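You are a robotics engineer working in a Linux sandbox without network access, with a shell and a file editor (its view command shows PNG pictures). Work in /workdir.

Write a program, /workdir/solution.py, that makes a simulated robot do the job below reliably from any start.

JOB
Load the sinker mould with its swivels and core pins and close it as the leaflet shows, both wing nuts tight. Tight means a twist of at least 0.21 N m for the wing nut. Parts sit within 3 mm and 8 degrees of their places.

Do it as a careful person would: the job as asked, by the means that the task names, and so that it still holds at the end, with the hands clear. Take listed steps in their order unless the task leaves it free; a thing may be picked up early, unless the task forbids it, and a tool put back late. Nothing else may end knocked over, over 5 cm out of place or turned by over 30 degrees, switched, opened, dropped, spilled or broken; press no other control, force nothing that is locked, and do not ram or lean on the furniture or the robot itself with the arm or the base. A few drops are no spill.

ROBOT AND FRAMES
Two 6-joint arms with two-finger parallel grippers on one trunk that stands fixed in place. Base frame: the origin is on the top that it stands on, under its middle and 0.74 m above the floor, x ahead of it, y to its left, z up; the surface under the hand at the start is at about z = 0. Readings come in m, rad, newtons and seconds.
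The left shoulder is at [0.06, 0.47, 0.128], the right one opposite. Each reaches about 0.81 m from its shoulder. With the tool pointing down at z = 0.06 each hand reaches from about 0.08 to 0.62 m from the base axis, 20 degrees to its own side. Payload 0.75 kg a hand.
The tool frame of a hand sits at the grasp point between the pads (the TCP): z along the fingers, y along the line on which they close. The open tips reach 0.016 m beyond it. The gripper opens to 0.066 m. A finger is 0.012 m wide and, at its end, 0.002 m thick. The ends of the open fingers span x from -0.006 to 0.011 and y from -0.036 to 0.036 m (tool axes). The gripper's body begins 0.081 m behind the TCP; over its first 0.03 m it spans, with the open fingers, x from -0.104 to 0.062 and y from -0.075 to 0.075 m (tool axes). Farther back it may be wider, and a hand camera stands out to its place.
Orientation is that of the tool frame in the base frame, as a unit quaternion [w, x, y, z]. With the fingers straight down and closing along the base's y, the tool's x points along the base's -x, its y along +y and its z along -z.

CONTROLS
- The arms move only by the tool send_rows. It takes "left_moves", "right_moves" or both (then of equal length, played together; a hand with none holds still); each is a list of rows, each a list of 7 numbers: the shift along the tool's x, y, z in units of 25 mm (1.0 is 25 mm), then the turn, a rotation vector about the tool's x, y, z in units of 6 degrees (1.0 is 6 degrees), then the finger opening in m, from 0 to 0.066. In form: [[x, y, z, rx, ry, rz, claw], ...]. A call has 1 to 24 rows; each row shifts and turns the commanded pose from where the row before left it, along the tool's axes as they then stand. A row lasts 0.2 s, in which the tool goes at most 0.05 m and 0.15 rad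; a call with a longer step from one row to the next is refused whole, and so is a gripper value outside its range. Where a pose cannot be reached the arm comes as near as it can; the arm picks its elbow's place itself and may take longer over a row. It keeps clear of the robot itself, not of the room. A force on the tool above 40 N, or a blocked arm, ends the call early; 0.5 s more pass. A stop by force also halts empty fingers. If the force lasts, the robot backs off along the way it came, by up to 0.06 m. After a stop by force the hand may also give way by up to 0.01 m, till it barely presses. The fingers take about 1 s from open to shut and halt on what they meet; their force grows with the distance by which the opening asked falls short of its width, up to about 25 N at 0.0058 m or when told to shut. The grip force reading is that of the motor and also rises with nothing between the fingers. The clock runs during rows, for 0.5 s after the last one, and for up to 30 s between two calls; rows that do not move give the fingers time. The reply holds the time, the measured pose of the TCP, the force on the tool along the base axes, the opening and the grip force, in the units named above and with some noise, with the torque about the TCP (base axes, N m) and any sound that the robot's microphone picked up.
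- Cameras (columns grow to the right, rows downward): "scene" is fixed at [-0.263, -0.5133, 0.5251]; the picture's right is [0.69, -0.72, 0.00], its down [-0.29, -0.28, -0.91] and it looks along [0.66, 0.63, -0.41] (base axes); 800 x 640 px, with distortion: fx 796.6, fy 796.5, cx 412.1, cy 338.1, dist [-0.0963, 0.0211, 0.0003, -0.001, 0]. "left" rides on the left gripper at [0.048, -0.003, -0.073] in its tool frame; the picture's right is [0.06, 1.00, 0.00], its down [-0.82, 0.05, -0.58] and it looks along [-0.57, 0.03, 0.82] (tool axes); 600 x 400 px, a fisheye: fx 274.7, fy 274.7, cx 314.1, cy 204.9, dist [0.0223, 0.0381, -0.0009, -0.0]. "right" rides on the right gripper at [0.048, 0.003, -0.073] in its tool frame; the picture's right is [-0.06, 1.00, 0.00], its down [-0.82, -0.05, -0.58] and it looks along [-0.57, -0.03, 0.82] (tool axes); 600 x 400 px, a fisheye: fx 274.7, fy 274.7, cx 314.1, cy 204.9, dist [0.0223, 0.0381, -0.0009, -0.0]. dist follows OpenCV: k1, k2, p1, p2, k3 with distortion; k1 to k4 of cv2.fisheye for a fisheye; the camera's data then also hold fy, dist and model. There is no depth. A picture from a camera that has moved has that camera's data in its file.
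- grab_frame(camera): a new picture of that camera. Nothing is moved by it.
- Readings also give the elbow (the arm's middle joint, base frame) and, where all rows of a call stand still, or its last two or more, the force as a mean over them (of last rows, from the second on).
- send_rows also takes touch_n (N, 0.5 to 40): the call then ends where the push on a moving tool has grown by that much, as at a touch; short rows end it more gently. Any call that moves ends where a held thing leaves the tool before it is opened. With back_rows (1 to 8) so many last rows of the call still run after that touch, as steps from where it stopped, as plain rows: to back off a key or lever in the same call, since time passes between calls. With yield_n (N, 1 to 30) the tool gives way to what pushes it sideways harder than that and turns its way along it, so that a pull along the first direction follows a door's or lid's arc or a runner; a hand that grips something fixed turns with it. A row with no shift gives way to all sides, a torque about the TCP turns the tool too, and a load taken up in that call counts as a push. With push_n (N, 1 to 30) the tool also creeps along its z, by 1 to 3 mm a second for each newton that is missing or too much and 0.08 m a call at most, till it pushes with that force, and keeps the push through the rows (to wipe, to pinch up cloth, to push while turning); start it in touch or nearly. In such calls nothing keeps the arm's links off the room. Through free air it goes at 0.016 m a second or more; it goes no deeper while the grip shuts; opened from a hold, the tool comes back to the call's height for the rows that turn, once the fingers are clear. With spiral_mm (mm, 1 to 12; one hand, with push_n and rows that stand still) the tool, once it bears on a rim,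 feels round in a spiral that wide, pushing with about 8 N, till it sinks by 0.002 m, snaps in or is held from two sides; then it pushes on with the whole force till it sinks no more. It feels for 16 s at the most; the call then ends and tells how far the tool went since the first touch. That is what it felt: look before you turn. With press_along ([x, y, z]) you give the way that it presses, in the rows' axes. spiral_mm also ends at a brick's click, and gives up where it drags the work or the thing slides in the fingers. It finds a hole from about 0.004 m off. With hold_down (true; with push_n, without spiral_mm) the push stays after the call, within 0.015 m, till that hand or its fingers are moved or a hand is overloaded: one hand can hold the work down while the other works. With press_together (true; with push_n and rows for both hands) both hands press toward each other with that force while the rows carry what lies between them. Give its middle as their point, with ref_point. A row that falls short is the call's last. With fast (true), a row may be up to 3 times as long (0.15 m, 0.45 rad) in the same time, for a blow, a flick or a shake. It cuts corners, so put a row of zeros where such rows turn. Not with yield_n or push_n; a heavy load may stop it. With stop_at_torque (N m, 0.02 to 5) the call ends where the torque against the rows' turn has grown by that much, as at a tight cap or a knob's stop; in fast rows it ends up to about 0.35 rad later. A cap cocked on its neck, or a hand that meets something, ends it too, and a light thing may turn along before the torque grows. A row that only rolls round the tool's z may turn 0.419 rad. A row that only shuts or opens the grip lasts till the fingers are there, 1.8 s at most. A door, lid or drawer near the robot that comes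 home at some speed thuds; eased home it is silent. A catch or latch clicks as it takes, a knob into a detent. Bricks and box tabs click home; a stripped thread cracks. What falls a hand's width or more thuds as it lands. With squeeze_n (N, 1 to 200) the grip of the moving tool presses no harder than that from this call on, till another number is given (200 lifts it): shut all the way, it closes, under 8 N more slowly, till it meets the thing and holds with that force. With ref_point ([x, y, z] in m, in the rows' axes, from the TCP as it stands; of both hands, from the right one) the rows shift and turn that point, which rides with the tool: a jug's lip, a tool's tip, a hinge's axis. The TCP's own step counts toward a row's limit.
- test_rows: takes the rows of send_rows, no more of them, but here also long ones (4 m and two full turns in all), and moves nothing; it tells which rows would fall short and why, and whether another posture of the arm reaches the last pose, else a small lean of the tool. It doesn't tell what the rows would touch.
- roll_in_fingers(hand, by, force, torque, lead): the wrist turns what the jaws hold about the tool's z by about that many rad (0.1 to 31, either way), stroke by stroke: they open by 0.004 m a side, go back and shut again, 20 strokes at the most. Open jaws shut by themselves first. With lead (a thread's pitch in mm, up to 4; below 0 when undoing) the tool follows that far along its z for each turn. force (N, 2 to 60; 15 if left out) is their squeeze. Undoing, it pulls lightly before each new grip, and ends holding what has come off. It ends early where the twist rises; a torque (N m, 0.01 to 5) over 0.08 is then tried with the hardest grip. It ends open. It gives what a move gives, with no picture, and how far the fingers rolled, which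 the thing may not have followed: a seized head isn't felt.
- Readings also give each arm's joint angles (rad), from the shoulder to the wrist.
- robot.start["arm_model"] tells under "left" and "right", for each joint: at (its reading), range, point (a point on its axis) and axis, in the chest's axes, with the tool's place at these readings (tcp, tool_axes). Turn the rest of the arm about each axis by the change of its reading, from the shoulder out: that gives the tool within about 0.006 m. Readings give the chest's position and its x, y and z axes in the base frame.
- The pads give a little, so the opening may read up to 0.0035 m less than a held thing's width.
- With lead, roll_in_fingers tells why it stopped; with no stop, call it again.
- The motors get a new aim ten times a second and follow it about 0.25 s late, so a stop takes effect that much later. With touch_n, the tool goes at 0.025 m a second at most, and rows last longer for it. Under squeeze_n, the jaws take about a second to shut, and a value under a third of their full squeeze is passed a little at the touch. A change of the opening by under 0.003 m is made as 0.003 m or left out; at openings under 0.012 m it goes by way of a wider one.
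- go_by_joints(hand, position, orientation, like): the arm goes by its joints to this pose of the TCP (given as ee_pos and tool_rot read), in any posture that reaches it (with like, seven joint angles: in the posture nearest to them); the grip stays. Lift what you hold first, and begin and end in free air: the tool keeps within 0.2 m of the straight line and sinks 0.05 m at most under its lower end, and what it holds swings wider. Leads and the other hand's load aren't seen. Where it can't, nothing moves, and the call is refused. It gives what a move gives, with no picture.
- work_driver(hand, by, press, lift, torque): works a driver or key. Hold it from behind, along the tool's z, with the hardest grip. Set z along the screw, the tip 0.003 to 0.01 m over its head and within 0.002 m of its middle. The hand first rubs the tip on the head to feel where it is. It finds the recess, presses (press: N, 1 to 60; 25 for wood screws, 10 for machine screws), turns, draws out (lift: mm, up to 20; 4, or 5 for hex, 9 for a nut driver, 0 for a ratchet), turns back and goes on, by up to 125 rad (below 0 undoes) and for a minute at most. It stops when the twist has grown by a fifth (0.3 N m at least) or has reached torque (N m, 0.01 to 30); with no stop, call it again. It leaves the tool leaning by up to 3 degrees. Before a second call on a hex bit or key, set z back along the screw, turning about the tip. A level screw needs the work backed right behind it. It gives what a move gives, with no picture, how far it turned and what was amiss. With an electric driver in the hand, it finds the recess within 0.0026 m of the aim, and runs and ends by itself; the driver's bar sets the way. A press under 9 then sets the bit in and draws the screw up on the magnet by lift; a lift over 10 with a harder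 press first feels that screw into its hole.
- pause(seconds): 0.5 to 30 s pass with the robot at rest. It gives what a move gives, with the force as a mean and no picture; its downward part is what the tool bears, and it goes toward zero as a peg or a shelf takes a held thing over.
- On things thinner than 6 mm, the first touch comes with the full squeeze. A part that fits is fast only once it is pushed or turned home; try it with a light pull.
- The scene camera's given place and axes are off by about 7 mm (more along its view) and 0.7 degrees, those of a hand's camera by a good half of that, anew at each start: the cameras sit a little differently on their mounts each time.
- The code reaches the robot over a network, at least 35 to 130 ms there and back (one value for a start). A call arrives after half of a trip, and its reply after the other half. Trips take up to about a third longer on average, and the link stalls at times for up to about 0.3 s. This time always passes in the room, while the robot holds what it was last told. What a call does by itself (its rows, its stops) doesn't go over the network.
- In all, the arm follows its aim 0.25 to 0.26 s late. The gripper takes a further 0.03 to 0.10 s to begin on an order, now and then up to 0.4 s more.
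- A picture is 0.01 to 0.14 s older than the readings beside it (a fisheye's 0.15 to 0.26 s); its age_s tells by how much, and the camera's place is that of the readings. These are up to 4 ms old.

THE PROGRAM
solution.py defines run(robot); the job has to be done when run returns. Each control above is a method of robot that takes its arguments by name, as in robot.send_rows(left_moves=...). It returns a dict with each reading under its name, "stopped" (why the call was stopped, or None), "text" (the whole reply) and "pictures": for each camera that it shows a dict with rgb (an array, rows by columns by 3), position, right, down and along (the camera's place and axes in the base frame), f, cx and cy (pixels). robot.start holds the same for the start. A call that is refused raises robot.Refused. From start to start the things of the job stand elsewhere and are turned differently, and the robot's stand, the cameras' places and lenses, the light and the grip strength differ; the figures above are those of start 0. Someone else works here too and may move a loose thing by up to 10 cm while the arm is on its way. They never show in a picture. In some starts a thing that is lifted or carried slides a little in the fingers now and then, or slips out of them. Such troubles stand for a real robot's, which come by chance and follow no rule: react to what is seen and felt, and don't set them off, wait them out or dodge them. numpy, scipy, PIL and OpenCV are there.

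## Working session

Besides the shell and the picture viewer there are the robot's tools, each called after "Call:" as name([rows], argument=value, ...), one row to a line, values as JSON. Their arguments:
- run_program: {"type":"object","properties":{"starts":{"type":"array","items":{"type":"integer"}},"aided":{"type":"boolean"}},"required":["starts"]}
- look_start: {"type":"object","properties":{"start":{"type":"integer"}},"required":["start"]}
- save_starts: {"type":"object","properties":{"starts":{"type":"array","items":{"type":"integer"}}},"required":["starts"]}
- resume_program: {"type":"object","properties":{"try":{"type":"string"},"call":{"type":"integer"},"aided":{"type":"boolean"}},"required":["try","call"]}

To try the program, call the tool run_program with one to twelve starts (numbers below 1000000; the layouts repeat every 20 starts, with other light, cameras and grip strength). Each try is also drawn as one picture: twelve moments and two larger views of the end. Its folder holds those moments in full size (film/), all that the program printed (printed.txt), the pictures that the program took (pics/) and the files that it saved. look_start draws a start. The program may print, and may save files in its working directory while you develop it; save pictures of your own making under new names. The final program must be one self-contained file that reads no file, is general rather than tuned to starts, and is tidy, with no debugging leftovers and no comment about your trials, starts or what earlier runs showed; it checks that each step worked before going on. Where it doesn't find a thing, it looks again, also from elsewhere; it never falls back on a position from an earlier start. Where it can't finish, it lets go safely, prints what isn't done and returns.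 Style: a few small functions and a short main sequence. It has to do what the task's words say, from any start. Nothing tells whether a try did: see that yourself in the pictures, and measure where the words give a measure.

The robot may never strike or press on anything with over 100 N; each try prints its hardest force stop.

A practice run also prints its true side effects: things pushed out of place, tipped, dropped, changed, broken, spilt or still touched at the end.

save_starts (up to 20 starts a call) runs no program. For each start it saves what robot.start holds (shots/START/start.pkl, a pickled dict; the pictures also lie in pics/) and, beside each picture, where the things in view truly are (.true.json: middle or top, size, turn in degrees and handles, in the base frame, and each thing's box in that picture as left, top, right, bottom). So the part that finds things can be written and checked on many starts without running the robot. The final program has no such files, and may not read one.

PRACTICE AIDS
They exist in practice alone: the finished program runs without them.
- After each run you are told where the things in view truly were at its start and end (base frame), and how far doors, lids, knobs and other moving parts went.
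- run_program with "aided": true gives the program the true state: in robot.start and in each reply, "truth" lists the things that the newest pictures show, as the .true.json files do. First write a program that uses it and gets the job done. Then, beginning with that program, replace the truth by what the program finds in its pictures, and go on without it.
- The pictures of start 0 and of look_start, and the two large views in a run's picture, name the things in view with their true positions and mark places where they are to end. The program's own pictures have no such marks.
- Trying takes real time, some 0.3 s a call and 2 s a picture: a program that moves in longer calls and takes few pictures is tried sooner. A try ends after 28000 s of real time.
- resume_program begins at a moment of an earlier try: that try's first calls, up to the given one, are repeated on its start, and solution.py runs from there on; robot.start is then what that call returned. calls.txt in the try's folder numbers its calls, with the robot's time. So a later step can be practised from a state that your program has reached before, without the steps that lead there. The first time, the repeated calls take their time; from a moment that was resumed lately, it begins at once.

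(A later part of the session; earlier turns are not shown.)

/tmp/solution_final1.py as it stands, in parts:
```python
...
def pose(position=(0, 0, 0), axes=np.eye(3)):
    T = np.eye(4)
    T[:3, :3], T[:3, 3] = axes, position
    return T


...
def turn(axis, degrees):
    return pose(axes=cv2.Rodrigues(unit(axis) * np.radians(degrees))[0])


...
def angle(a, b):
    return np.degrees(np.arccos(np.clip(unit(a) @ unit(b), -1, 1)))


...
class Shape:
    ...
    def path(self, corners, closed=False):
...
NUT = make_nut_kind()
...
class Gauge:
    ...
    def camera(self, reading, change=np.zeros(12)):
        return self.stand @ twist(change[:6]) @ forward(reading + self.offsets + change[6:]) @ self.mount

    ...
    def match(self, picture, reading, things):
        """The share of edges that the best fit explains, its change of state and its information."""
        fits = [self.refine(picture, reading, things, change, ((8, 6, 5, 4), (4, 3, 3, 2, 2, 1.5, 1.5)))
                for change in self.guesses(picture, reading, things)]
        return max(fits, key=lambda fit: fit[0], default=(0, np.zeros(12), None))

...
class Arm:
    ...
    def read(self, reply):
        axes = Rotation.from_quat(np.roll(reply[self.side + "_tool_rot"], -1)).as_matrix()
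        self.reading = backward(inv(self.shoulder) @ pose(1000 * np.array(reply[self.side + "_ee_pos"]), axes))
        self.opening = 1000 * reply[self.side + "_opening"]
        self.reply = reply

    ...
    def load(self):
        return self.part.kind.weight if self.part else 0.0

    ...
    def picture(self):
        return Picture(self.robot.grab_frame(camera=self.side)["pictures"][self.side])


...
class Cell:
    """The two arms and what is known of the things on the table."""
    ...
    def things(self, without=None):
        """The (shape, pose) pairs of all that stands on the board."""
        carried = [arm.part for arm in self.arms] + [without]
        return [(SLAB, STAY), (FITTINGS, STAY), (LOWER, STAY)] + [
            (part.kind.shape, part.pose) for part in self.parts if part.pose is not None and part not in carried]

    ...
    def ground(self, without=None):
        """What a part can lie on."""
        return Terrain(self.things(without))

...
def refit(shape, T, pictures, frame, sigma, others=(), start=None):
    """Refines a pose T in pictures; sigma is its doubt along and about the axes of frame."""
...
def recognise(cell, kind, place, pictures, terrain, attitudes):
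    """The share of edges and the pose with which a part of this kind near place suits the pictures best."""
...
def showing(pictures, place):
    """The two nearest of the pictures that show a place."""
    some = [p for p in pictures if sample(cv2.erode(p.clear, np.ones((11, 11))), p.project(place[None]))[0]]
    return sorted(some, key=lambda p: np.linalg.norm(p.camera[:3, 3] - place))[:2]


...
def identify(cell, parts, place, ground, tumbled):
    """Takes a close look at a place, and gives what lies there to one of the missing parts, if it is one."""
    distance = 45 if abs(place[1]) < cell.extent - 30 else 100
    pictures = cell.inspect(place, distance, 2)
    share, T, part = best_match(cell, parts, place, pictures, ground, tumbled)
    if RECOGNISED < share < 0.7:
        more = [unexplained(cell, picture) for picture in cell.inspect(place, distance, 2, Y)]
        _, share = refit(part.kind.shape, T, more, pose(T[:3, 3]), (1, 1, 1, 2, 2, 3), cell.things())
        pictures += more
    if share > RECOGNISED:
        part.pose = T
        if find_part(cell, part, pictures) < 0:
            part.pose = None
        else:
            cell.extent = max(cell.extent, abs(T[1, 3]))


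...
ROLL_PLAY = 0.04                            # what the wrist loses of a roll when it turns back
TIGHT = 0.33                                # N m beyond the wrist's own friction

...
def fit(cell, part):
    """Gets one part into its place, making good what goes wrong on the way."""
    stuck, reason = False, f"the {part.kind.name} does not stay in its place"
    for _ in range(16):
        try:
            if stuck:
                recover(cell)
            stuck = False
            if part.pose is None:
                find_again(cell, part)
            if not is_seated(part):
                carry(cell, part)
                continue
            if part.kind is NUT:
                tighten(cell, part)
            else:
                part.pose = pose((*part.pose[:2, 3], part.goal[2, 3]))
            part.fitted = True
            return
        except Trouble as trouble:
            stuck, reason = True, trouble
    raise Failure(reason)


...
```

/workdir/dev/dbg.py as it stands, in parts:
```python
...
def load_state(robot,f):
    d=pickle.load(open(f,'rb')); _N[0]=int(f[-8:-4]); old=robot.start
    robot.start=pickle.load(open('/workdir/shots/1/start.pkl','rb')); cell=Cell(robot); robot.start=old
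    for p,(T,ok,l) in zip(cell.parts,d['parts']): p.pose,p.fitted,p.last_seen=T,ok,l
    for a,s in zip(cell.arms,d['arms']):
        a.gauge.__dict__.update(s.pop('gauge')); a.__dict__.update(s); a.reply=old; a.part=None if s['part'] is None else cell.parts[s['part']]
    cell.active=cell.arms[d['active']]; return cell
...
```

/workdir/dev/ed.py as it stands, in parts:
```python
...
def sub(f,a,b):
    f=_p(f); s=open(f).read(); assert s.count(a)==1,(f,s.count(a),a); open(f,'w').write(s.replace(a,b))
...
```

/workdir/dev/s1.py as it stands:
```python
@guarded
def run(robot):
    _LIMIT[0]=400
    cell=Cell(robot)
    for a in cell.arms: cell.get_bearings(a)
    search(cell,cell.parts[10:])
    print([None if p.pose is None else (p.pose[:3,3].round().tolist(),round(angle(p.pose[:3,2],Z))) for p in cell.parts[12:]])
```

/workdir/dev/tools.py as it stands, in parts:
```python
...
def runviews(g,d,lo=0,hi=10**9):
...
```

```bash
cd /workdir; for s in 232 252 272; do echo == $s; grep -A9 "2 1500 0.[56]" runs/048_start$s/log.txt | grep -v glide | cut -c1-150; done; sed -n 60,98p src/25_kinds.py; grep -n "def lying" -B1 -A8 src/25_kinds.py; cat src/35_terrain.py
```

```text
== 232
 127  recog wing nut [ 162. -334.    6.] 2 1500 0.65 [ 157.7 -325.6    9.1] tilt 65
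 129 look right 0.79 tip [ 181.9 -346.    66.8] corr [-0.45  1.31  0.25] open 66.0
 131 look right 0.88 tip [ 142.4 -327.4   63.5] corr [-0.13  0.02 -0.59] open 66.0
 131   refit 0.39 d [-0.15 0.08 -0.43 | 0.2 0.4 0.3] at [ 157.57 -325.5     8.62] tilt 65.6 -56.5
 133 look right 0.59 tip [  74.7 -441.6  108. ] corr [ 0.22 -0.94 -0.38] open 66.0
 135 look right 0.59 tip [  71.  -398.7  110.8] corr [ 0.25 -0.52 -0.22] open 66.0
 135   agree 0.23
 135   agree 0.30
 135   agree 0.20
 135   agree 0.26
--
 177  recog wing nut [ 160. -336.    5.] 2 1500 0.65 [ 157.1 -324.5    9.4] tilt 76
 179 look right 0.83 tip [ 180.9 -349.1   66.3] corr [-0.13  0.54  0.9 ] open 66.0
 181 look right 0.85 tip [ 139.6 -327.9   56.8] corr [ 0.09  0.02 -0.59] open 66.0
 181   refit 0.49 d [-0.36 -0.05 0.27 | -1.0 0.3 1.4] at [ 156.73 -324.55    9.71] tilt 75.6 56.2
 181   refit 0.54 d [-0.26 -0.08 0.28 | -0.4 0.3 0.9] at [ 156.84 -324.58    9.72] tilt 76.2 56.3
 181 STATE found
== 252
 118  recog wing nut [ 162. -334.    6.] 2 1500 0.58 [ 157.9 -325.5    9.3] tilt 67
 120 look right 0.86 tip [ 183.4 -345.9   63. ] corr [ 0.34  0.56 -0.26] open 66.1
 122 look right 0.88 tip [ 142.4 -324.3   63.5] corr [-0.62  0.   -0.18] open 66.1
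 122   refit 0.60 d [-0.20 0.25 -0.24 | -0.4 -0.1 0.7] at [ 157.73 -325.28    9.06] tilt 66.3 -56.6
 122   refit 0.58 d [-0.13 0.05 0.02 | 0.1 0.1 0.5] at [ 157.8  -325.47    9.32] tilt 66.8 -57.0
 122 STATE found
== 272
 101  recog wing nut [ 163. -333.    5.] 2 1500 0.60 [ 157.5 -325.7    9.7] tilt 66
 103 look right 0.76 tip [ 183.  -346.4   63.7] corr [0.37 0.21 0.13] open 66.0
 105 look right 0.89 tip [ 141.  -325.5   60.4] corr [-0.16  0.17  0.36] open 66.0
 105   refit 0.51 d [0.09 0.20 -0.34 | 0.5 -1.0 0.9] at [ 157.6  -325.46    9.39] tilt 66.1 -56.2
 105   refit 0.51 d [0.11 0.08 -0.19 | 0.6 -0.1 0.4] at [ 157.61 -325.59    9.54] tilt 66.4 -57.0
 105 STATE found
        count = 12 * max(2, round(np.linalg.norm(self.shape.skin - self.landmark, axis=1).max() / 10))
        poses = products(turns(Z, count), [*self.rests, *self.propped])
        return [T for n, T in enumerate(poses) if all(self.mismatch(T, U)[1] > 144 / count for U in poses[:n])]

    def mismatch(self, A, B):
        """How far two of its poses are apart, in mm and in degrees."""
        turned, axis = (inv(B) @ A @ np.array(self.alike))[:, :3, :3], self.shape.axis
        cosines = turned @ axis @ axis if axis.any() else (np.trace(turned, axis1=1, axis2=2) - 1) / 2
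        return np.linalg.norm(A[:3, 3] - B[:3, 3]), np.degrees(np.arccos(np.clip(cosines.max(), -1, 1)))


@dataclass(eq=False)
class Part:
    kind: Kind
    pose: np.ndarray            # None while its place is not known
    goal: np.ndarray
    fitted: bool = False
    last_seen: np.ndarray = None


def make_nut_kind():
    """A nut is held by its wing tips. One that lies is turned up so far that it falls on its foot when let go.

    Where its tips cannot be taken it is first laid out by its hub's faces, with the fingers just short of the wings.
    """
    tips, lying = (0, 0, 13.2), shift(z=9.5) @ turn(X, 118)
    rests = [STAY, lying] + [shift(z=6.9) @ turn(X, 97.5) @ turn(Z, roll) for roll in (-13.5, 13.5)]
    by_tips = pinches(tips, X, 6, (0, 10, 20, 30)) + pinches(tips, X, 3, range(45, 181, 15))
    for pitch in range(0, 26, 5):
        point = apply(lying, tips) + apply(turn(X, pitch), (0, pitch / 12, 0))
        by_tips += [inv(lying) @ G for G in pinches(point, X, 3 - pitch / 21, [pitch])]
    by_hub = [turn(X, -90) @ G for pitch in range(-24, 25, 12)
              for G in pinches((0, -4.5, 0), Y, -1 - abs(pitch) / 30, [pitch])]
    tipped = [(shift(0, -6.8, 1) @ turn(X, a) @ shift(y=6.8), STAY) for a in (15, 25, 31, 37)]
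    setdowns = [(T @ A, T @ B) for T in turns(Z, 12) for A, B in [(STAY, STAY), (lying, lying)] + tipped]
    return Kind("wing nut", make_nut(), [Grip(30.8, by_tips, 8), Grip(9.0, by_hub)], turns(Z, 2), rests,
                STUD_TOP - THREAD_TOP, (0, 0, 7), (2.5, 12), lean=35, setdowns=setdowns,
                propped=[turn(X, 62) @ turn(Z, roll) for roll in (-15, 0, 15)], bite=-0.5)

57-    @cached_property
58:    def lying(self):
59-        """The ways in which it may lie, turned every way; a long part in finer steps."""
60-        count = 12 * max(2, round(np.linalg.norm(self.shape.skin - self.landmark, axis=1).max() / 10))
61-        poses = products(turns(Z, count), [*self.rests, *self.propped])
62-        return [T for n, T in enumerate(poses) if all(self.mismatch(T, U)[1] > 144 / count for U in poses[:n])]
63-
64-    def mismatch(self, A, B):
65-        """How far two of its poses are apart, in mm and in degrees."""
66-        turned, axis = (inv(B) @ A @ np.array(self.alike))[:, :3, :3], self.shape.axis


# ------------------------------------------------------------------- terrain

class Terrain:
    """A height map of the table, one cell to the mm, and copies of it grown by several margins."""

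    CORNER, CELLS = np.array([-460, -760]), (860, 1520)
    MARGINS = (0, 1, 2, 4, 7, 12, 20)

    def __init__(self, things):
        heights = np.zeros(self.CELLS, np.float32)
        for shape, T in things:
            for (planes, _, _), skin in zip(shape.hulls, shape.skins):
                self.raise_to(heights, planes @ inv(T), apply(T, skin))
        self.heights, self.worn = heights, cv2.erode(heights, np.ones((5, 5), np.uint8))
        self.grown = np.empty((len(self.MARGINS), *self.CELLS), np.float16)
        for grown, margin in zip(self.grown, self.MARGINS):
            grown[:] = cv2.dilate(heights, np.ones((2 * margin + 1,) * 2, np.uint8)) + margin

    def raise_to(self, heights, planes, skin):
        low, high = self.cell(skin.min(0)), self.cell(skin.max(0)) + 1
        cells = np.stack(np.meshgrid(*map(np.arange, low, high), indexing="ij"), -1) + self.CORNER
        room = 0.2 - cells @ planes[:, :2].T - planes[:, 3]
        slope = np.where(np.abs(planes[:, 2]) < 1e-4, 1e-4, planes[:, 2])
        top, bottom = (room / slope)[..., slope > 0].min(-1), (room / slope)[..., slope < 0].max(-1)
        window = heights[low[0]:high[0], low[1]:high[1]]
        np.maximum(window, np.where(top > bottom, top - 0.2, 0), out=window)

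    def cell(self, points):
        return np.clip(np.rint(points[..., :2] - self.CORNER).astype(int), 0, np.subtract(self.CELLS, 1))

    def height(self, points, worn=False):
        """The height under each point; worn takes 2 mm off the sides of all that stands up."""
        return (self.worn if worn else self.heights)[tuple(np.moveaxis(self.cell(points), -1, 0))]

    def is_bare(self, points):
        """Whether nothing stands on the board under or near these points."""
        i, j = self.cell(points).T
        return self.grown[5, i, j].max() < BOARD_TOP + self.MARGINS[5] + 1 and self.heights[i, j].min() > 1

    def crowding(self, points, levels):
        """How deep the points reach into the margins of these levels, at worst, for each set of points."""
        i, j = np.moveaxis(self.cell(points), -1, 0)
        return np.maximum(self.grown[np.minimum(levels, len(self.MARGINS) - 1), i, j] - points[..., 2], 0).max(-1)


def hand_points(opening):
    """Points on the hand's outside in the tool's frame, and the level of margin that each needs."""
    points, levels = [], []
    for back, level in ((0, 0), (2, 0), (5, 0), (9, 1), (14, 1), (20, 2), (28, 2), (37, 2), (48, 3), (60, 3), (75, 3)):
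        xs = np.linspace(-1.1 - 0.37 * min(back, 75), min(8.3 + 0.21 * back, 22), 4 + back // 8)
        for y in np.linspace(0.1 * back, 2 + 0.46 * back, 2 + back // 14):
            points += [(x, side * (y + opening / 2), TIP_Z - back) for x in xs for side in SIDES]
        levels += [level] * (len(points) - len(levels))
    points += [(x, y, -81) for x in np.linspace(-40, 62, 9) for y in np.linspace(-75, 75, 12)]
    points += [(x, y, -86) for x in np.linspace(-104, -50, 5) for y in np.linspace(-40, 40, 7)]
    points += [(x, y, -115) for x in (-104, -20, 62) for y in (-45, 0, 45)]
    points += [(45 * np.cos(a), 45 * np.sin(a), z) for a in np.arange(8) * np.pi / 4 for z in (-150, -200, -230)]
    return np.array(points), np.array(levels + [3] * (len(points) - len(levels)))
```

```bash
cd /workdir; for s in 232 252 272; do echo == $s; grep " look " runs/048_start$s/log.txt | sed 's/\[ */[/; s/corr.*//' | awk '{gsub(/[\[\]]/,""); if ($7<-370) printf "%s:(%d,%d,%d) ", $1,$6,$7,$8}'; echo; grep "2 1500" runs/048_start$s/log.txt | cut -c1-100; done; grep -n "def make_clutter" -A6 src/20_shapes.py
```

```text
== 232
61:(9,-518,108) 63:(10,-471,108) 65:(-20,-543,113) 67:(-65,-567,106) 72:(-18,-379,146) 74:(102,-377,154) 96:(103,-465,112) 98:(105,-412,112) 100:(88,-445,109) 102:(84,-402,110) 104:(113,-441,112) 106:(116,-397,112) 119:(-134,-403,67) 133:(74,-441,108) 135:(71,-398,110) 163:(99,-456,112) 165:(104,-405,113) 167:(88,-446,109) 169:(83,-406,110) 171:(112,-445,113) 173:(114,-400,111) 
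  98  recog wing nut [ 111. -433.    6.] 2 1500 0.38 [ 109.7 -414.5   12.5] tilt 119
 102  recog wing nut [  89. -423.    6.] 2 1500 0.37 [ 103.7 -420.3   17.8] tilt 154
 106  recog wing nut [ 121. -418.    6.] 2 1500 0.43 [ 112.8 -415.     3.4] tilt 54
 112  recog wing nut [-145.  365.   24.] 2 1500 0.11 [-155.2  371.6    5.6] tilt 52
 119  recog wing nut [-147. -370.   24.] 2 1500 0.21 [-155.3 -371.8    1.6] tilt 32
 123  recog wing nut [-14.  27.  24.] 2 1500 0.40 [-11.8  26.8  38.5] tilt 122
 127  recog wing nut [ 162. -334.    6.] 2 1500 0.65 [ 157.7 -325.6    9.1] tilt 65
 135  recog wing nut [  75. -418.    6.] 2 1500 0.27 [  82.9 -419.6    2.8] tilt 18
 165  recog wing nut [ 108. -429.    5.] 2 1500 0.39 [ 109.7 -414.6   13.1] tilt 123
 169  recog wing nut [  89. -425.    6.] 2 1500 0.35 [ 103.2 -418.8   17.3] tilt 150
 173  recog wing nut [ 121. -422.    6.] 2 1500 0.42 [ 103.6 -416.8   10.8] tilt 72
 177  recog wing nut [ 160. -336.    5.] 2 1500 0.65 [ 157.1 -324.5    9.4] tilt 76
== 252
61:(101,-444,114) 63:(102,-399,113) 65:(106,-443,111) 67:(102,-398,113) 69:(-16,-555,108) 71:(-59,-579,107) 76:(-15,-377,146) 78:(102,-378,154) 100:(-18,-561,109) 102:(-59,-585,107) 104:(108,-464,112) 106:(110,-415,112) 108:(97,-442,109) 110:(93,-398,111) 112:(116,-443,113) 114:(116,-400,112) 
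 106  recog wing nut [ 115. -437.    6.] 2 1500 0.42 [ 105.2 -422.3   19.9] tilt 142
 110  recog wing nut [ 100. -419.    5.] 2 1500 0.31 [ 107.3 -412.3    8.4] tilt 87
 114  recog wing nut [ 122. -422.    6.] 2 1500 0.38 [ 104.5 -415.8    7.6] tilt 65
 118  recog wing nut [ 162. -334.    6.] 2 1500 0.58 [ 157.9 -325.5    9.3] tilt 67
== 272
63:(-17,-379,147) 65:(102,-379,154) 87:(-20,-557,108) 89:(-62,-581,105) 91:(93,-450,114) 93:(90,-401,110) 95:(113,-442,111) 97:(114,-398,111) 
  93  recog wing nut [  96. -424.    6.] 2 1500 0.39 [ 105.4 -417.5    2. ] tilt 51
  97  recog wing nut [ 121. -419.    5.] 2 1500 0.42 [ 104.1 -418.1    2.6] tilt 55
 101  recog wing nut [ 163. -333.    5.] 2 1500 0.60 [ 157.5 -325.7    9.7] tilt 66
40:def make_clutter():
41-    """The room left to whatever lies beyond an end of the board."""
42-    return Shape().hull([(x, y, z) for x in (-250, 250) for y, z in ((0, 0), (50, 80), (190, 80), (190, 0))])
43-
44-
45-def make_lower():
46-    s = Shape().box((20.9, 78.7), (-112, 112), (18, PARTING), foot=False).box((-13, 20.9), (-112, 112), (18, 24))
```

```bash
cd /workdir; python3 - <<'EOF'
import glob,re
rows=[]
for d in sorted(glob.glob('runs/04[1-38]_*')+glob.glob('runs/044_*')):
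    try: L=[l.rstrip() for l in open(d+'/log.txt')]
    except: continue
    L=[l for l in L if ' glide ' not in l and ' agree ' not in l]
    for i,l in enumerate(L):
        m=re.match(r'\s*(\d+)\s+recog (.+?) \[(.*?)\] (\d+) (\d+) ([\d.]+) \[(.*?)\] tilt (\d+)',l)
        if not m or not (0.48<float(m[6])<0.7) or m[4]!='2': continue
        j=i+1
        while j<len(L) and ' recog ' in L[j]: j+=1
        if j+2<len(L) and ' look ' in L[j] and ' look ' in L[j+1] and ' refit ' in L[j+2]:
            print(d[5:],m[1],m[2],m[5],m[6],'->',L[j+2].split()[2],' '.join(m[7].split()),'tilt',m[8])
EOF
```

```text
041_start158 64 wing nut 156 0.55 -> 0.53 190.5 -285. 0.7 tilt 2
041_start173 59 wing nut 156 0.64 -> 0.67 -54.7 -308.5 27.5 tilt 120
042_start180 65 wing nut 156 0.65 -> 0.71 -10.7 -347.6 26.5 tilt 114
043_start198 64 wing nut 156 0.55 -> 0.59 190.7 -286. 0.3 tilt 4
048_start232 127 wing nut 1500 0.65 -> 0.39 157.7 -325.6 9.1 tilt 65
048_start232 177 wing nut 1500 0.65 -> 0.49 157.1 -324.5 9.4 tilt 76
048_start246 63 wing nut 156 0.67 -> 0.67 68.5 -401.8 6.4 tilt 61
048_start252 118 wing nut 1500 0.58 -> 0.60 157.9 -325.5 9.3 tilt 67
048_start266 63 wing nut 156 0.62 -> 0.64 68.8 -401.7 5.4 tilt 60
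048_start272 101 wing nut 1500 0.60 -> 0.51 157.5 -325.7 9.7 tilt 66
```

```bash
cd /workdir; sed -n 1,51p dev/tools.py; cat build.py
```

```text
import sys,pickle,glob,json,time
sys.path.insert(0,'/workdir/dev')
from plot import *
def load(*names):
    g=sys._getframe(1).f_globals
    for n in names:
        f=glob.glob(f'/workdir/src/{n}*.py') or [f'/workdir/dev/{n}.py']
        exec(compile(open(f[0]).read(),f[0],'exec'),g)
np.set_printoptions(precision=2,suppress=True,linewidth=170)
def shot(path):
    d=json.load(open(path[:-4]+'.json')); d['rgb']=cv2.imread(path)[...,::-1].copy(); return d
def overlay(pic,groups,scale=2,crop=None,gamma=0.8,r=1):
    im=(255*(pic.rgb[...,::-1]/255.)**gamma).astype(np.uint8)
    x0,y0,x1,y1=[int(v) for v in (crop or (0,0,*pic.size))]
    x0=max(x0,0);y0=max(y0,0)
    im=cv2.resize(im[y0:y1,x0:x1],None,fx=scale,fy=scale,interpolation=cv2.INTER_CUBIC)
    for P,c in zip(groups,[(0,255,0),(255,0,255),(255,255,0),(0,0,255),(255,0,0)]*9):
        if len(P)==0: continue
        uv=pic.project(P) if np.shape(P)[-1]==3 else np.array(P)
        for u in (uv-(x0,y0)+0.5)*scale-0.5:
            if np.abs(u).max()<1e4: cv2.circle(im,(int(u[0]*16),int(u[1]*16)),int(r*12),c,-1,cv2.LINE_AA,4)
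    return im
def ortho(pic,origin,u,v,ur,vr,k=8,step=5,gamma=0.8):
    """image of plane origin+a*u+b*v ; a horizontal in ur, b vertical (up) in vr"""
    a=np.linspace(ur[0],ur[1],int(abs(ur[1]-ur[0])*k));b=np.linspace(vr[1],vr[0],int(abs(vr[1]-vr[0])*k))
    A,B=np.meshgrid(a,b); P=np.array(origin)+A[...,None]*u+B[...,None]*v
    im=cv2.remap(pic.rgb[...,::-1].copy(),pic.project(P).astype(np.float32),None,cv2.INTER_CUBIC)
    im=(255*(im/255.)**gamma).astype(np.uint8); o=im.copy()
    for t in range(-400,400,step):
        i=np.abs(a-t).argmin(); j=np.abs(b-t).argmin()
        if 0<i<len(a)-1:
            cv2.line(o,(i,0),(i,len(b)),(0,255,255) if t%10==0 else (255,255,0),1)
            if t%10==0: cv2.putText(im,str(t),(i-10,12),0,.45,(0,255,0)); cv2.putText(o,str(t),(i-10,12),0,.45,(0,255,0))
        if 0<j<len(b)-1:
            cv2.line(o,(0,j),(len(a),j),(0,255,255) if t%10==0 else (255,255,0),1)
            if t%10==0: cv2.putText(im,str(t),(0,j+4),0,.45,(0,255,0)); cv2.putText(o,str(t),(0,j+4),0,.45,(0,255,0))
    return cv2.addWeighted(im,.75,o,.25,0)
def getviews(g,f='/workdir/dev/views.pkl'):
    V=pickle.load(open(f,'rb'))
    for v in V:
        v['pic']=g['Picture'](v['shot']); v['pic'].camera=v['camera']
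    return V
def best_views(g,V,point,normal,n=3,half=20,u=None,v=None):
    sc=[]
    u_,v_=g['across'](np.array(normal,float))
    for w in V:
        pic=w['pic']; eye=pic.camera[:3,3]; P=np.array(point)+np.array([(a*u_+b*v_)*half for a in np.linspace(-1,1,5) for b in np.linspace(-1,1,5)])
        ok=pic.inside(pic.project(P))
        for s,T in g['fingers_at'](pic.camera@g['inv'](w['mount']),w['w']): ok&=~s.hides(g['apply'](g['inv'](T),eye),g['apply'](g['inv'](T),P),0)
        d=eye-point; sc.append(ok.mean()**3*max(0,g['unit'](d)@normal)**2/np.linalg.norm(d))
    return [V[i] for i in np.argsort(sc)[::-1][:n]]
import sys,glob
parts=sorted(glob.glob('/workdir/src/*.py'))
out=''.join(open(p).read() for p in parts)
for a in sys.argv[1:]:
    out+='\n\n'+(a if '=' in a else open(f'/workdir/dev/{a}.py').read())
open('/workdir/solution.py','w').write(out)
compile(out,'solution.py','exec'); print(len(out.splitlines()),'lines')
```

```bash
cd /workdir; cat > /tmp/lean.py <<'EOF'
import sys; sys.path.insert(0,'/workdir/dev')
from tools import *
exec(open('/tmp/solution_final1.py').read().replace('range(-15, 0, 15)','XX'))
import pickle,time
class R: pass
robot=R(); robot.start=pickle.load(open('/workdir/shots/1/start.pkl','rb'))
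for s,(lo,hi),pl in ((232,(20,59),(161,-336,5)),(232,(68,93),(162,-334,6)),(252,(20,60),(161,-335,5)),(252,(72,97),(162,-334,6)),(272,(20,59),(160,-337,6)),(272,(60,84),(163,-333,5))):
    V=runviews(globals(),'/workdir/runs/048_start%d'%s,lo,hi)
    cell=Cell(robot)
    for p,T in zip(cell.parts,V[-1]['poses']): p.pose=T
    pics=[picture(globals(),v) for v in V]
    place=np.array(pl,float); sh=showing(pics,place); ground=cell.ground()
    out=[]
    for rolls,tilts in (((-15,0,15),(62,)),((-65,-15,0,15,65),(62,)),((-70,-45,-15,0,15,45,70),(62,))):
        K=copy(NUT); K.__dict__.pop('lying',None); K.propped=[turn(X,t)@turn(Z,r) for r in rolls for t in tilts]
        t=time.time(); share,T=recognise(cell,K,place,sh,ground,K.lying)
        out.append('%d %.2f %s tilt %.0f %.1fs'%(len(K.lying),share,T[:3,3].round(),angle(T[:3,2],Z),time.time()-t))
    print(s,lo,[int(np.linalg.norm(p.camera[:3,3]-place)) for p in sh],' | '.join(out))
EOF
python3 /tmp/lean.py
```

```text
232 20 [243, 254] 156 0.28 [ 155. -342.   -3.] tilt 5 3.3s | 204 0.57 [ 155. -326.    9.] tilt 67 4.1s | 252 0.61 [ 154. -326.    9.] tilt 60 5.1s
232 68 [258, 281] 156 0.36 [ 163. -329.    8.] tilt 63 3.2s | 204 0.36 [ 163. -329.    8.] tilt 63 4.2s | 252 0.40 [ 155. -326.   10.] tilt 64 4.9s
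252 20 [244, 248] 156 0.44 [ 158. -341.   -0.] tilt 17 3.4s | 204 0.64 [ 155. -326.    9.] tilt 68 4.3s | 252 0.45 [ 154. -326.    9.] tilt 73 5.0s
252 72 [261, 276] 156 0.49 [ 162. -328.    7.] tilt 54 3.5s | 204 0.69 [ 158. -325.    9.] tilt 70 4.2s | 252 0.69 [ 158. -325.    9.] tilt 70 4.8s
272 20 [246, 247] 156 0.51 [ 155. -329.    6.] tilt 11 3.0s | 204 0.65 [ 157. -325.   10.] tilt 70 4.2s | 252 0.58 [ 154. -327.    9.] tilt 67 5.1s
272 60 [264, 284] 156 0.38 [ 162. -328.    7.] tilt 52 3.3s | 204 0.38 [ 162. -328.    7.] tilt 52 4.2s | 252 0.46 [ 156. -327.    8.] tilt 59 5.0s
```

```bash
cd /workdir; cat src/70_moves.py; cat dev/ed.py
```

```text
# --------------------------------------------------------------------- moves

NUDGES = ((0, 0), (0, 0), (0, 0), (0.8, 0), (-0.8, 0), (0, 0.8), (0, -0.8), (0, 0), (1.6, 0), (-1.6, 0))


def aside(cell, arm, tool, opening):
    """A pose back from tool and to one side, for a second view of what lies there."""
    poses = np.array([tool @ shift(x, 40 * side, -50) for x in (0, -15, 15) for side in SIDES])
    return poses[np.argmin(strain(arm, poses, opening, cell.terrain(), 0))]


def backdrop(cell, arm):
    """A pose near the hand's in which the held part shows against the bare board."""
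    terrain, outline = cell.terrain(), apply(arm.tool @ arm.held, arm.part.kind.shape.skin)
    eye = (arm.tool @ arm.gauge.mount)[:3, 3]
    moves = np.array([(x, y, 10) for x in range(-80, 81, 20) for y in range(-60, 61, 20)])
    behind = np.vstack([eye + (outline - eye) * (eye[2] + 10 - z) / (eye[2] - outline[:, 2:])
                        for z in (BOARD_TOP, PLATE_SEAT)])
    clutter = (np.abs(terrain.height(behind + moves[:, None]) - BOARD_TOP) > 1).mean(1)
    tools = twists(np.c_[moves, 0 * moves]) @ arm.tool
    return tools[np.argmin(strain(arm, tools, arm.opening, terrain, 0) + 5 * clutter + np.linalg.norm(moves, axis=1) / 100)]


def lose(part):
    part.last_seen, part.pose = part.pose, None
    raise Trouble(f"the {part.kind.name} is not where it was")


def take_up(arm, part):
    """Lifts a gripped part clear of where it lies, but leaves it if it does not come."""
    tool, way = arm.tool, part.goal[:3, 3] - part.pose[:3, 3]
    arm.lift(20)
    if arm.push < -12 and arm.tool[2, 3] < tool[2, 3] + 11:
        arm.glide(tool)
        arm.part = None
        lose(part)
    arm.glide(shift(z=30 + (max(way[2] + part.kind.entry - 12, 0) if np.hypot(*way[:2]) < 20 else 0)) @ tool)


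def pick(cell, arm, part, grasp, width):
    cell.use(arm)
    cell.travel(arm, aside(cell, arm, part.pose @ grasp, width + 9), width + 9)
    pictures = [cell.look(arm)]
    find_part(cell, part, pictures)
    arm.glide(shift(z=35) @ part.pose @ grasp, 0.4)
    arm.glide(shift(z=20) @ part.pose @ grasp)
    pictures.append(cell.look(arm))
    if find_part(cell, part, pictures) < 0 or agreement(part.kind.shape, part.pose, pictures[1:], cell.things(part)) < 0.2:
        lose(part)
    arm.run_in(shift(z=4) @ part.pose @ grasp, PAD, 1.5)
    arm.sink(shift(z=0.3) @ part.pose @ grasp, PAD)
    arm.grip(0)
    if not max(width - 6, 1) < arm.opening < width + 2:
        lose(part)
    held = inv(arm.tool) @ part.pose
    arm.part, arm.held, arm.span = part, shift(y=-apply(held, apply(grasp, PAD))[1]) @ held, arm.opening
    take_up(arm, part)
    check_hold(cell, arm)


def check_hold(cell, arm):
    if not arm.holds:
        raise Trouble(f"the {arm.part.kind.name} has slipped out of the fingers")
    cell.look(arm)
    slid = has_slid(arm, arm.views[-1:])
    if slid:
        arm.glide(shift(-8, 0, 8) @ arm.tool)
        cell.look(arm)
        arm.views = arm.views[-2:]
        slid = has_slid(arm, arm.views)
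    arm.held, _ = see_held(arm, arm.views, slid)


def foot(arm, goal):
    """The point of the tool that lies under the held part's origin, level with its underside, when it is at goal."""
    bottom = apply(goal, arm.part.kind.shape.skin)[:, 2].min()
    return apply(arm.held @ inv(goal), np.r_[goal[:2, 3], bottom])


def has_entered(cell, arm, goal):
    """Whether the held part is down over its studs; one that is held up has slid or turned in the fingers."""
    cell.look(arm)
    held, _ = see_held(arm, arm.views[-1:], has_slid(arm, arm.views[-1:]))
    holes = [(STUD_X, END_Y * side, goal[2, 3]) for side in SIDES] if arm.load else [goal[:3, 3]]
    motion = arm.tool @ held @ inv(goal)
    return apply(motion, holes)[:, 2].max() < STUD_TOP - 1.5 and angle(motion[:3, 2], Z) < 15


def lower(cell, arm, goal, entry):
    """Lowers the held part to goal, which it can first meet entry mm higher; tells whether it went in."""
    target, point = goal @ inv(arm.held), foot(arm, goal)
    arm.run_in(shift(z=entry + (3 if arm.load else 1.5)) @ target, point, 0.9 if entry else 2.5)
    arm.sink(shift(z=max(entry - 6, 0.3)) @ target, point)
    miss = arm.miss(target, point)
    if entry < 4:
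        return miss[2] > -1.8 or entry == 0
    if -miss[2] > entry - min(3.5, entry / 2) or np.hypot(*miss[:2]) > 3:
        return False
    if arm.part.kind is NUT:
        return has_entered(cell, arm, goal)
    if arm.load and not has_entered(cell, arm, goal):
        arm.wiggle(point)
        arm.sink(shift(z=entry - 9) @ target, point)
        if not has_entered(cell, arm, goal):
            return False
    for attempt in range(7):
        if arm.sink(shift(z=0.8) @ target, point, 3) or arm.miss(target, point)[2] > -2.5:
            break
        if attempt % 2:
            arm.lift(4)
        else:
            arm.wiggle(point)
    return True


def put(cell, arm, goal, entry):
    """Brings the held part to goal, trying a little to each side if it is held up."""
    for nudge in NUDGES:
        cell.travel(arm, shift(z=entry + 28) @ goal @ inv(arm.held))
        check_hold(cell, arm)
        arm.glide(shift(z=entry + 14) @ goal @ inv(arm.held))
        check_hold(cell, arm)
        if lower(cell, arm, pose(arm.tool[:3, :2] @ nudge * (1, 1, 0)) @ goal, entry):
            return
        arm.glide(shift(z=entry + 26) @ goal @ inv(arm.held), 0.25)
        if not arm.load:
            cell.travel(arm, backdrop(cell, arm))
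        arm.views = []
        check_hold(cell, arm)
    raise Trouble(f"the {arm.part.kind.name} does not go in")


def look_back(cell, arm, part):
    """Draws the open hand back from a part and finds it from two sides."""
    tool = arm.tool
    arm.glide(pose(30 * unit(Z - tool[2, 1] * tool[:3, 1])) @ tool)
    pictures = [cell.look(arm)]
    arm.glide(shift(z=10) @ aside(cell, arm, tool, arm.opening), 0.4)
    pictures.append(cell.look(arm))
    if part.kind is NUT and part.pose[2, 3] < PARTING:
        place, part.pose = apply(part.pose, NUT.landmark), None
        _, part.pose = recognise(cell, NUT, place, pictures, cell.ground(), NUT.lying)
    if find_part(cell, part, pictures) < 0:
        lose(part)


def let_go(cell, arm, rest):
    """Opens the fingers and looks where the part has come to lie."""
    part = arm.part
    arm.grip(arm.span + 8.5)
    part.pose, arm.part = rest, None
    look_back(cell, arm, part)


def is_seated(part):
    offset = (part.pose - part.goal)[:3, 3]
    errors = part.kind.mismatch(part.pose, part.goal)
    if part.kind is NUT:
        errors = max(np.hypot(*offset[:2]), offset[2]), angle(part.pose[:3, 2], Z)
    return all(np.less(errors, part.kind.play))


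def carry(cell, part):
    """Takes a part one stage nearer to its goal."""
    route, kind = Route(cell.arms, part, cell.terrain(part)), part.kind
    arm, part.pose, grasp, width = route.first_grasp(part.pose)
    pick(cell, arm, part, grasp, width)
    end, rest, final = route.destination(arm, True)
    put(cell, arm, end, kind.entry if final else 0)
    let_go(cell, arm, arm.tool @ arm.held if final and kind.entry > 6 else rest)


def fallen(cell, part, T):
    """Where a part that slips out at T comes down: back where it was taken from, if that lies below."""
    if np.hypot(*(T - part.pose)[:2, 3]) < 15:
        return part.pose
    outline = apply(T, part.kind.shape.skin)
    return shift(z=(cell.ground().height(outline) - outline[:, 2]).max()) @ T


def recover(cell):
    """Gets the working hand free and empty after a trouble."""
    arm = cell.active
    part = arm.part
    if part and arm.holds:
        arm.lift(max(100 - apply(arm.tool, PAD)[2], 10))
        check_hold(cell, arm)
        end, rest, _ = Route(cell.arms, part, cell.terrain(part)).destination(arm, False)
        put(cell, arm, end, 0)
        let_go(cell, arm, rest)
    else:
        if part:
            part.last_seen, part.pose, arm.part = fallen(cell, part, arm.tool @ arm.held), None, None
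        arm.grip(min(max(arm.opening + 8, arm.asked), OPEN))
        arm.lift(np.clip(160 - apply(arm.tool, PAD)[2], 2, 30))
def _p(f): return f if '/' in f else '/workdir/src/'+f+'.py'
def sub(f,a,b):
    f=_p(f); s=open(f).read(); assert s.count(a)==1,(f,s.count(a),a); open(f,'w').write(s.replace(a,b))
def between(f,a,b,new):
    f=_p(f); s=open(f).read(); i=s.index(a); j=s.index(b,i+1) if b else len(s); open(f,'w').write(s[:i]+new+s[j:])
```

```bash
cd /workdir; diff -rq src /tmp/src_final1; python3 - <<'EOF'
import sys; sys.path.insert(0,'dev')
from ed import *
sub('25_kinds','for roll in (-15, 0, 15)], bite','for roll in (-65, -15, 0, 15, 65)], bite')
sub('67_search','''        _, share = refit(part.kind.shape, T, more, pose(T[:3, 3]), (1, 1, 1, 2, 2, 3), cell.things())
''','''        share = (share + refit(part.kind.shape, T, more, pose(T[:3, 3]), (1, 1, 1, 2, 2, 3), cell.things())[1]) / 2
''')
sub('75_nuts','TIGHT = 0.33                                # N m','TIGHT = 0.39                                # N m')
sub('80_main','''            stuck, reason = True, trouble
''','''            stuck, reason = True, trouble
            print(f"Trying again: {trouble}.")
''')
EOF
python3 build.py && python3 dev/smoke.py | tail -3; diff solution.py /tmp/solution_final1.py; rm -rf /tmp/src_final2; cp -r src /tmp/src_final2; cp solution.py /tmp/solution_final2.py; md5sum solution.py
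```

```text
1882 lines
undefined: set()
unknown attrs: set()
unused: {'run'}
403c403
<                 propped=[turn(X, 62) @ turn(Z, roll) for roll in (-65, -15, 0, 15, 65)], bite=-0.5)
---
>                 propped=[turn(X, 62) @ turn(Z, roll) for roll in (-15, 0, 15)], bite=-0.5)
1456c1456
<         share = (share + refit(part.kind.shape, T, more, pose(T[:3, 3]), (1, 1, 1, 2, 2, 3), cell.things())[1]) / 2
---
>         _, share = refit(part.kind.shape, T, more, pose(T[:3, 3]), (1, 1, 1, 2, 2, 3), cell.things())
1723c1723
< TIGHT = 0.39                                # N m beyond the wrist's own friction
---
> TIGHT = 0.33                                # N m beyond the wrist's own friction
1839d1838
<             print(f"Trying again: {trouble}.")
675547ae26439bdb75446f5baa4c2bd3  solution.py
```

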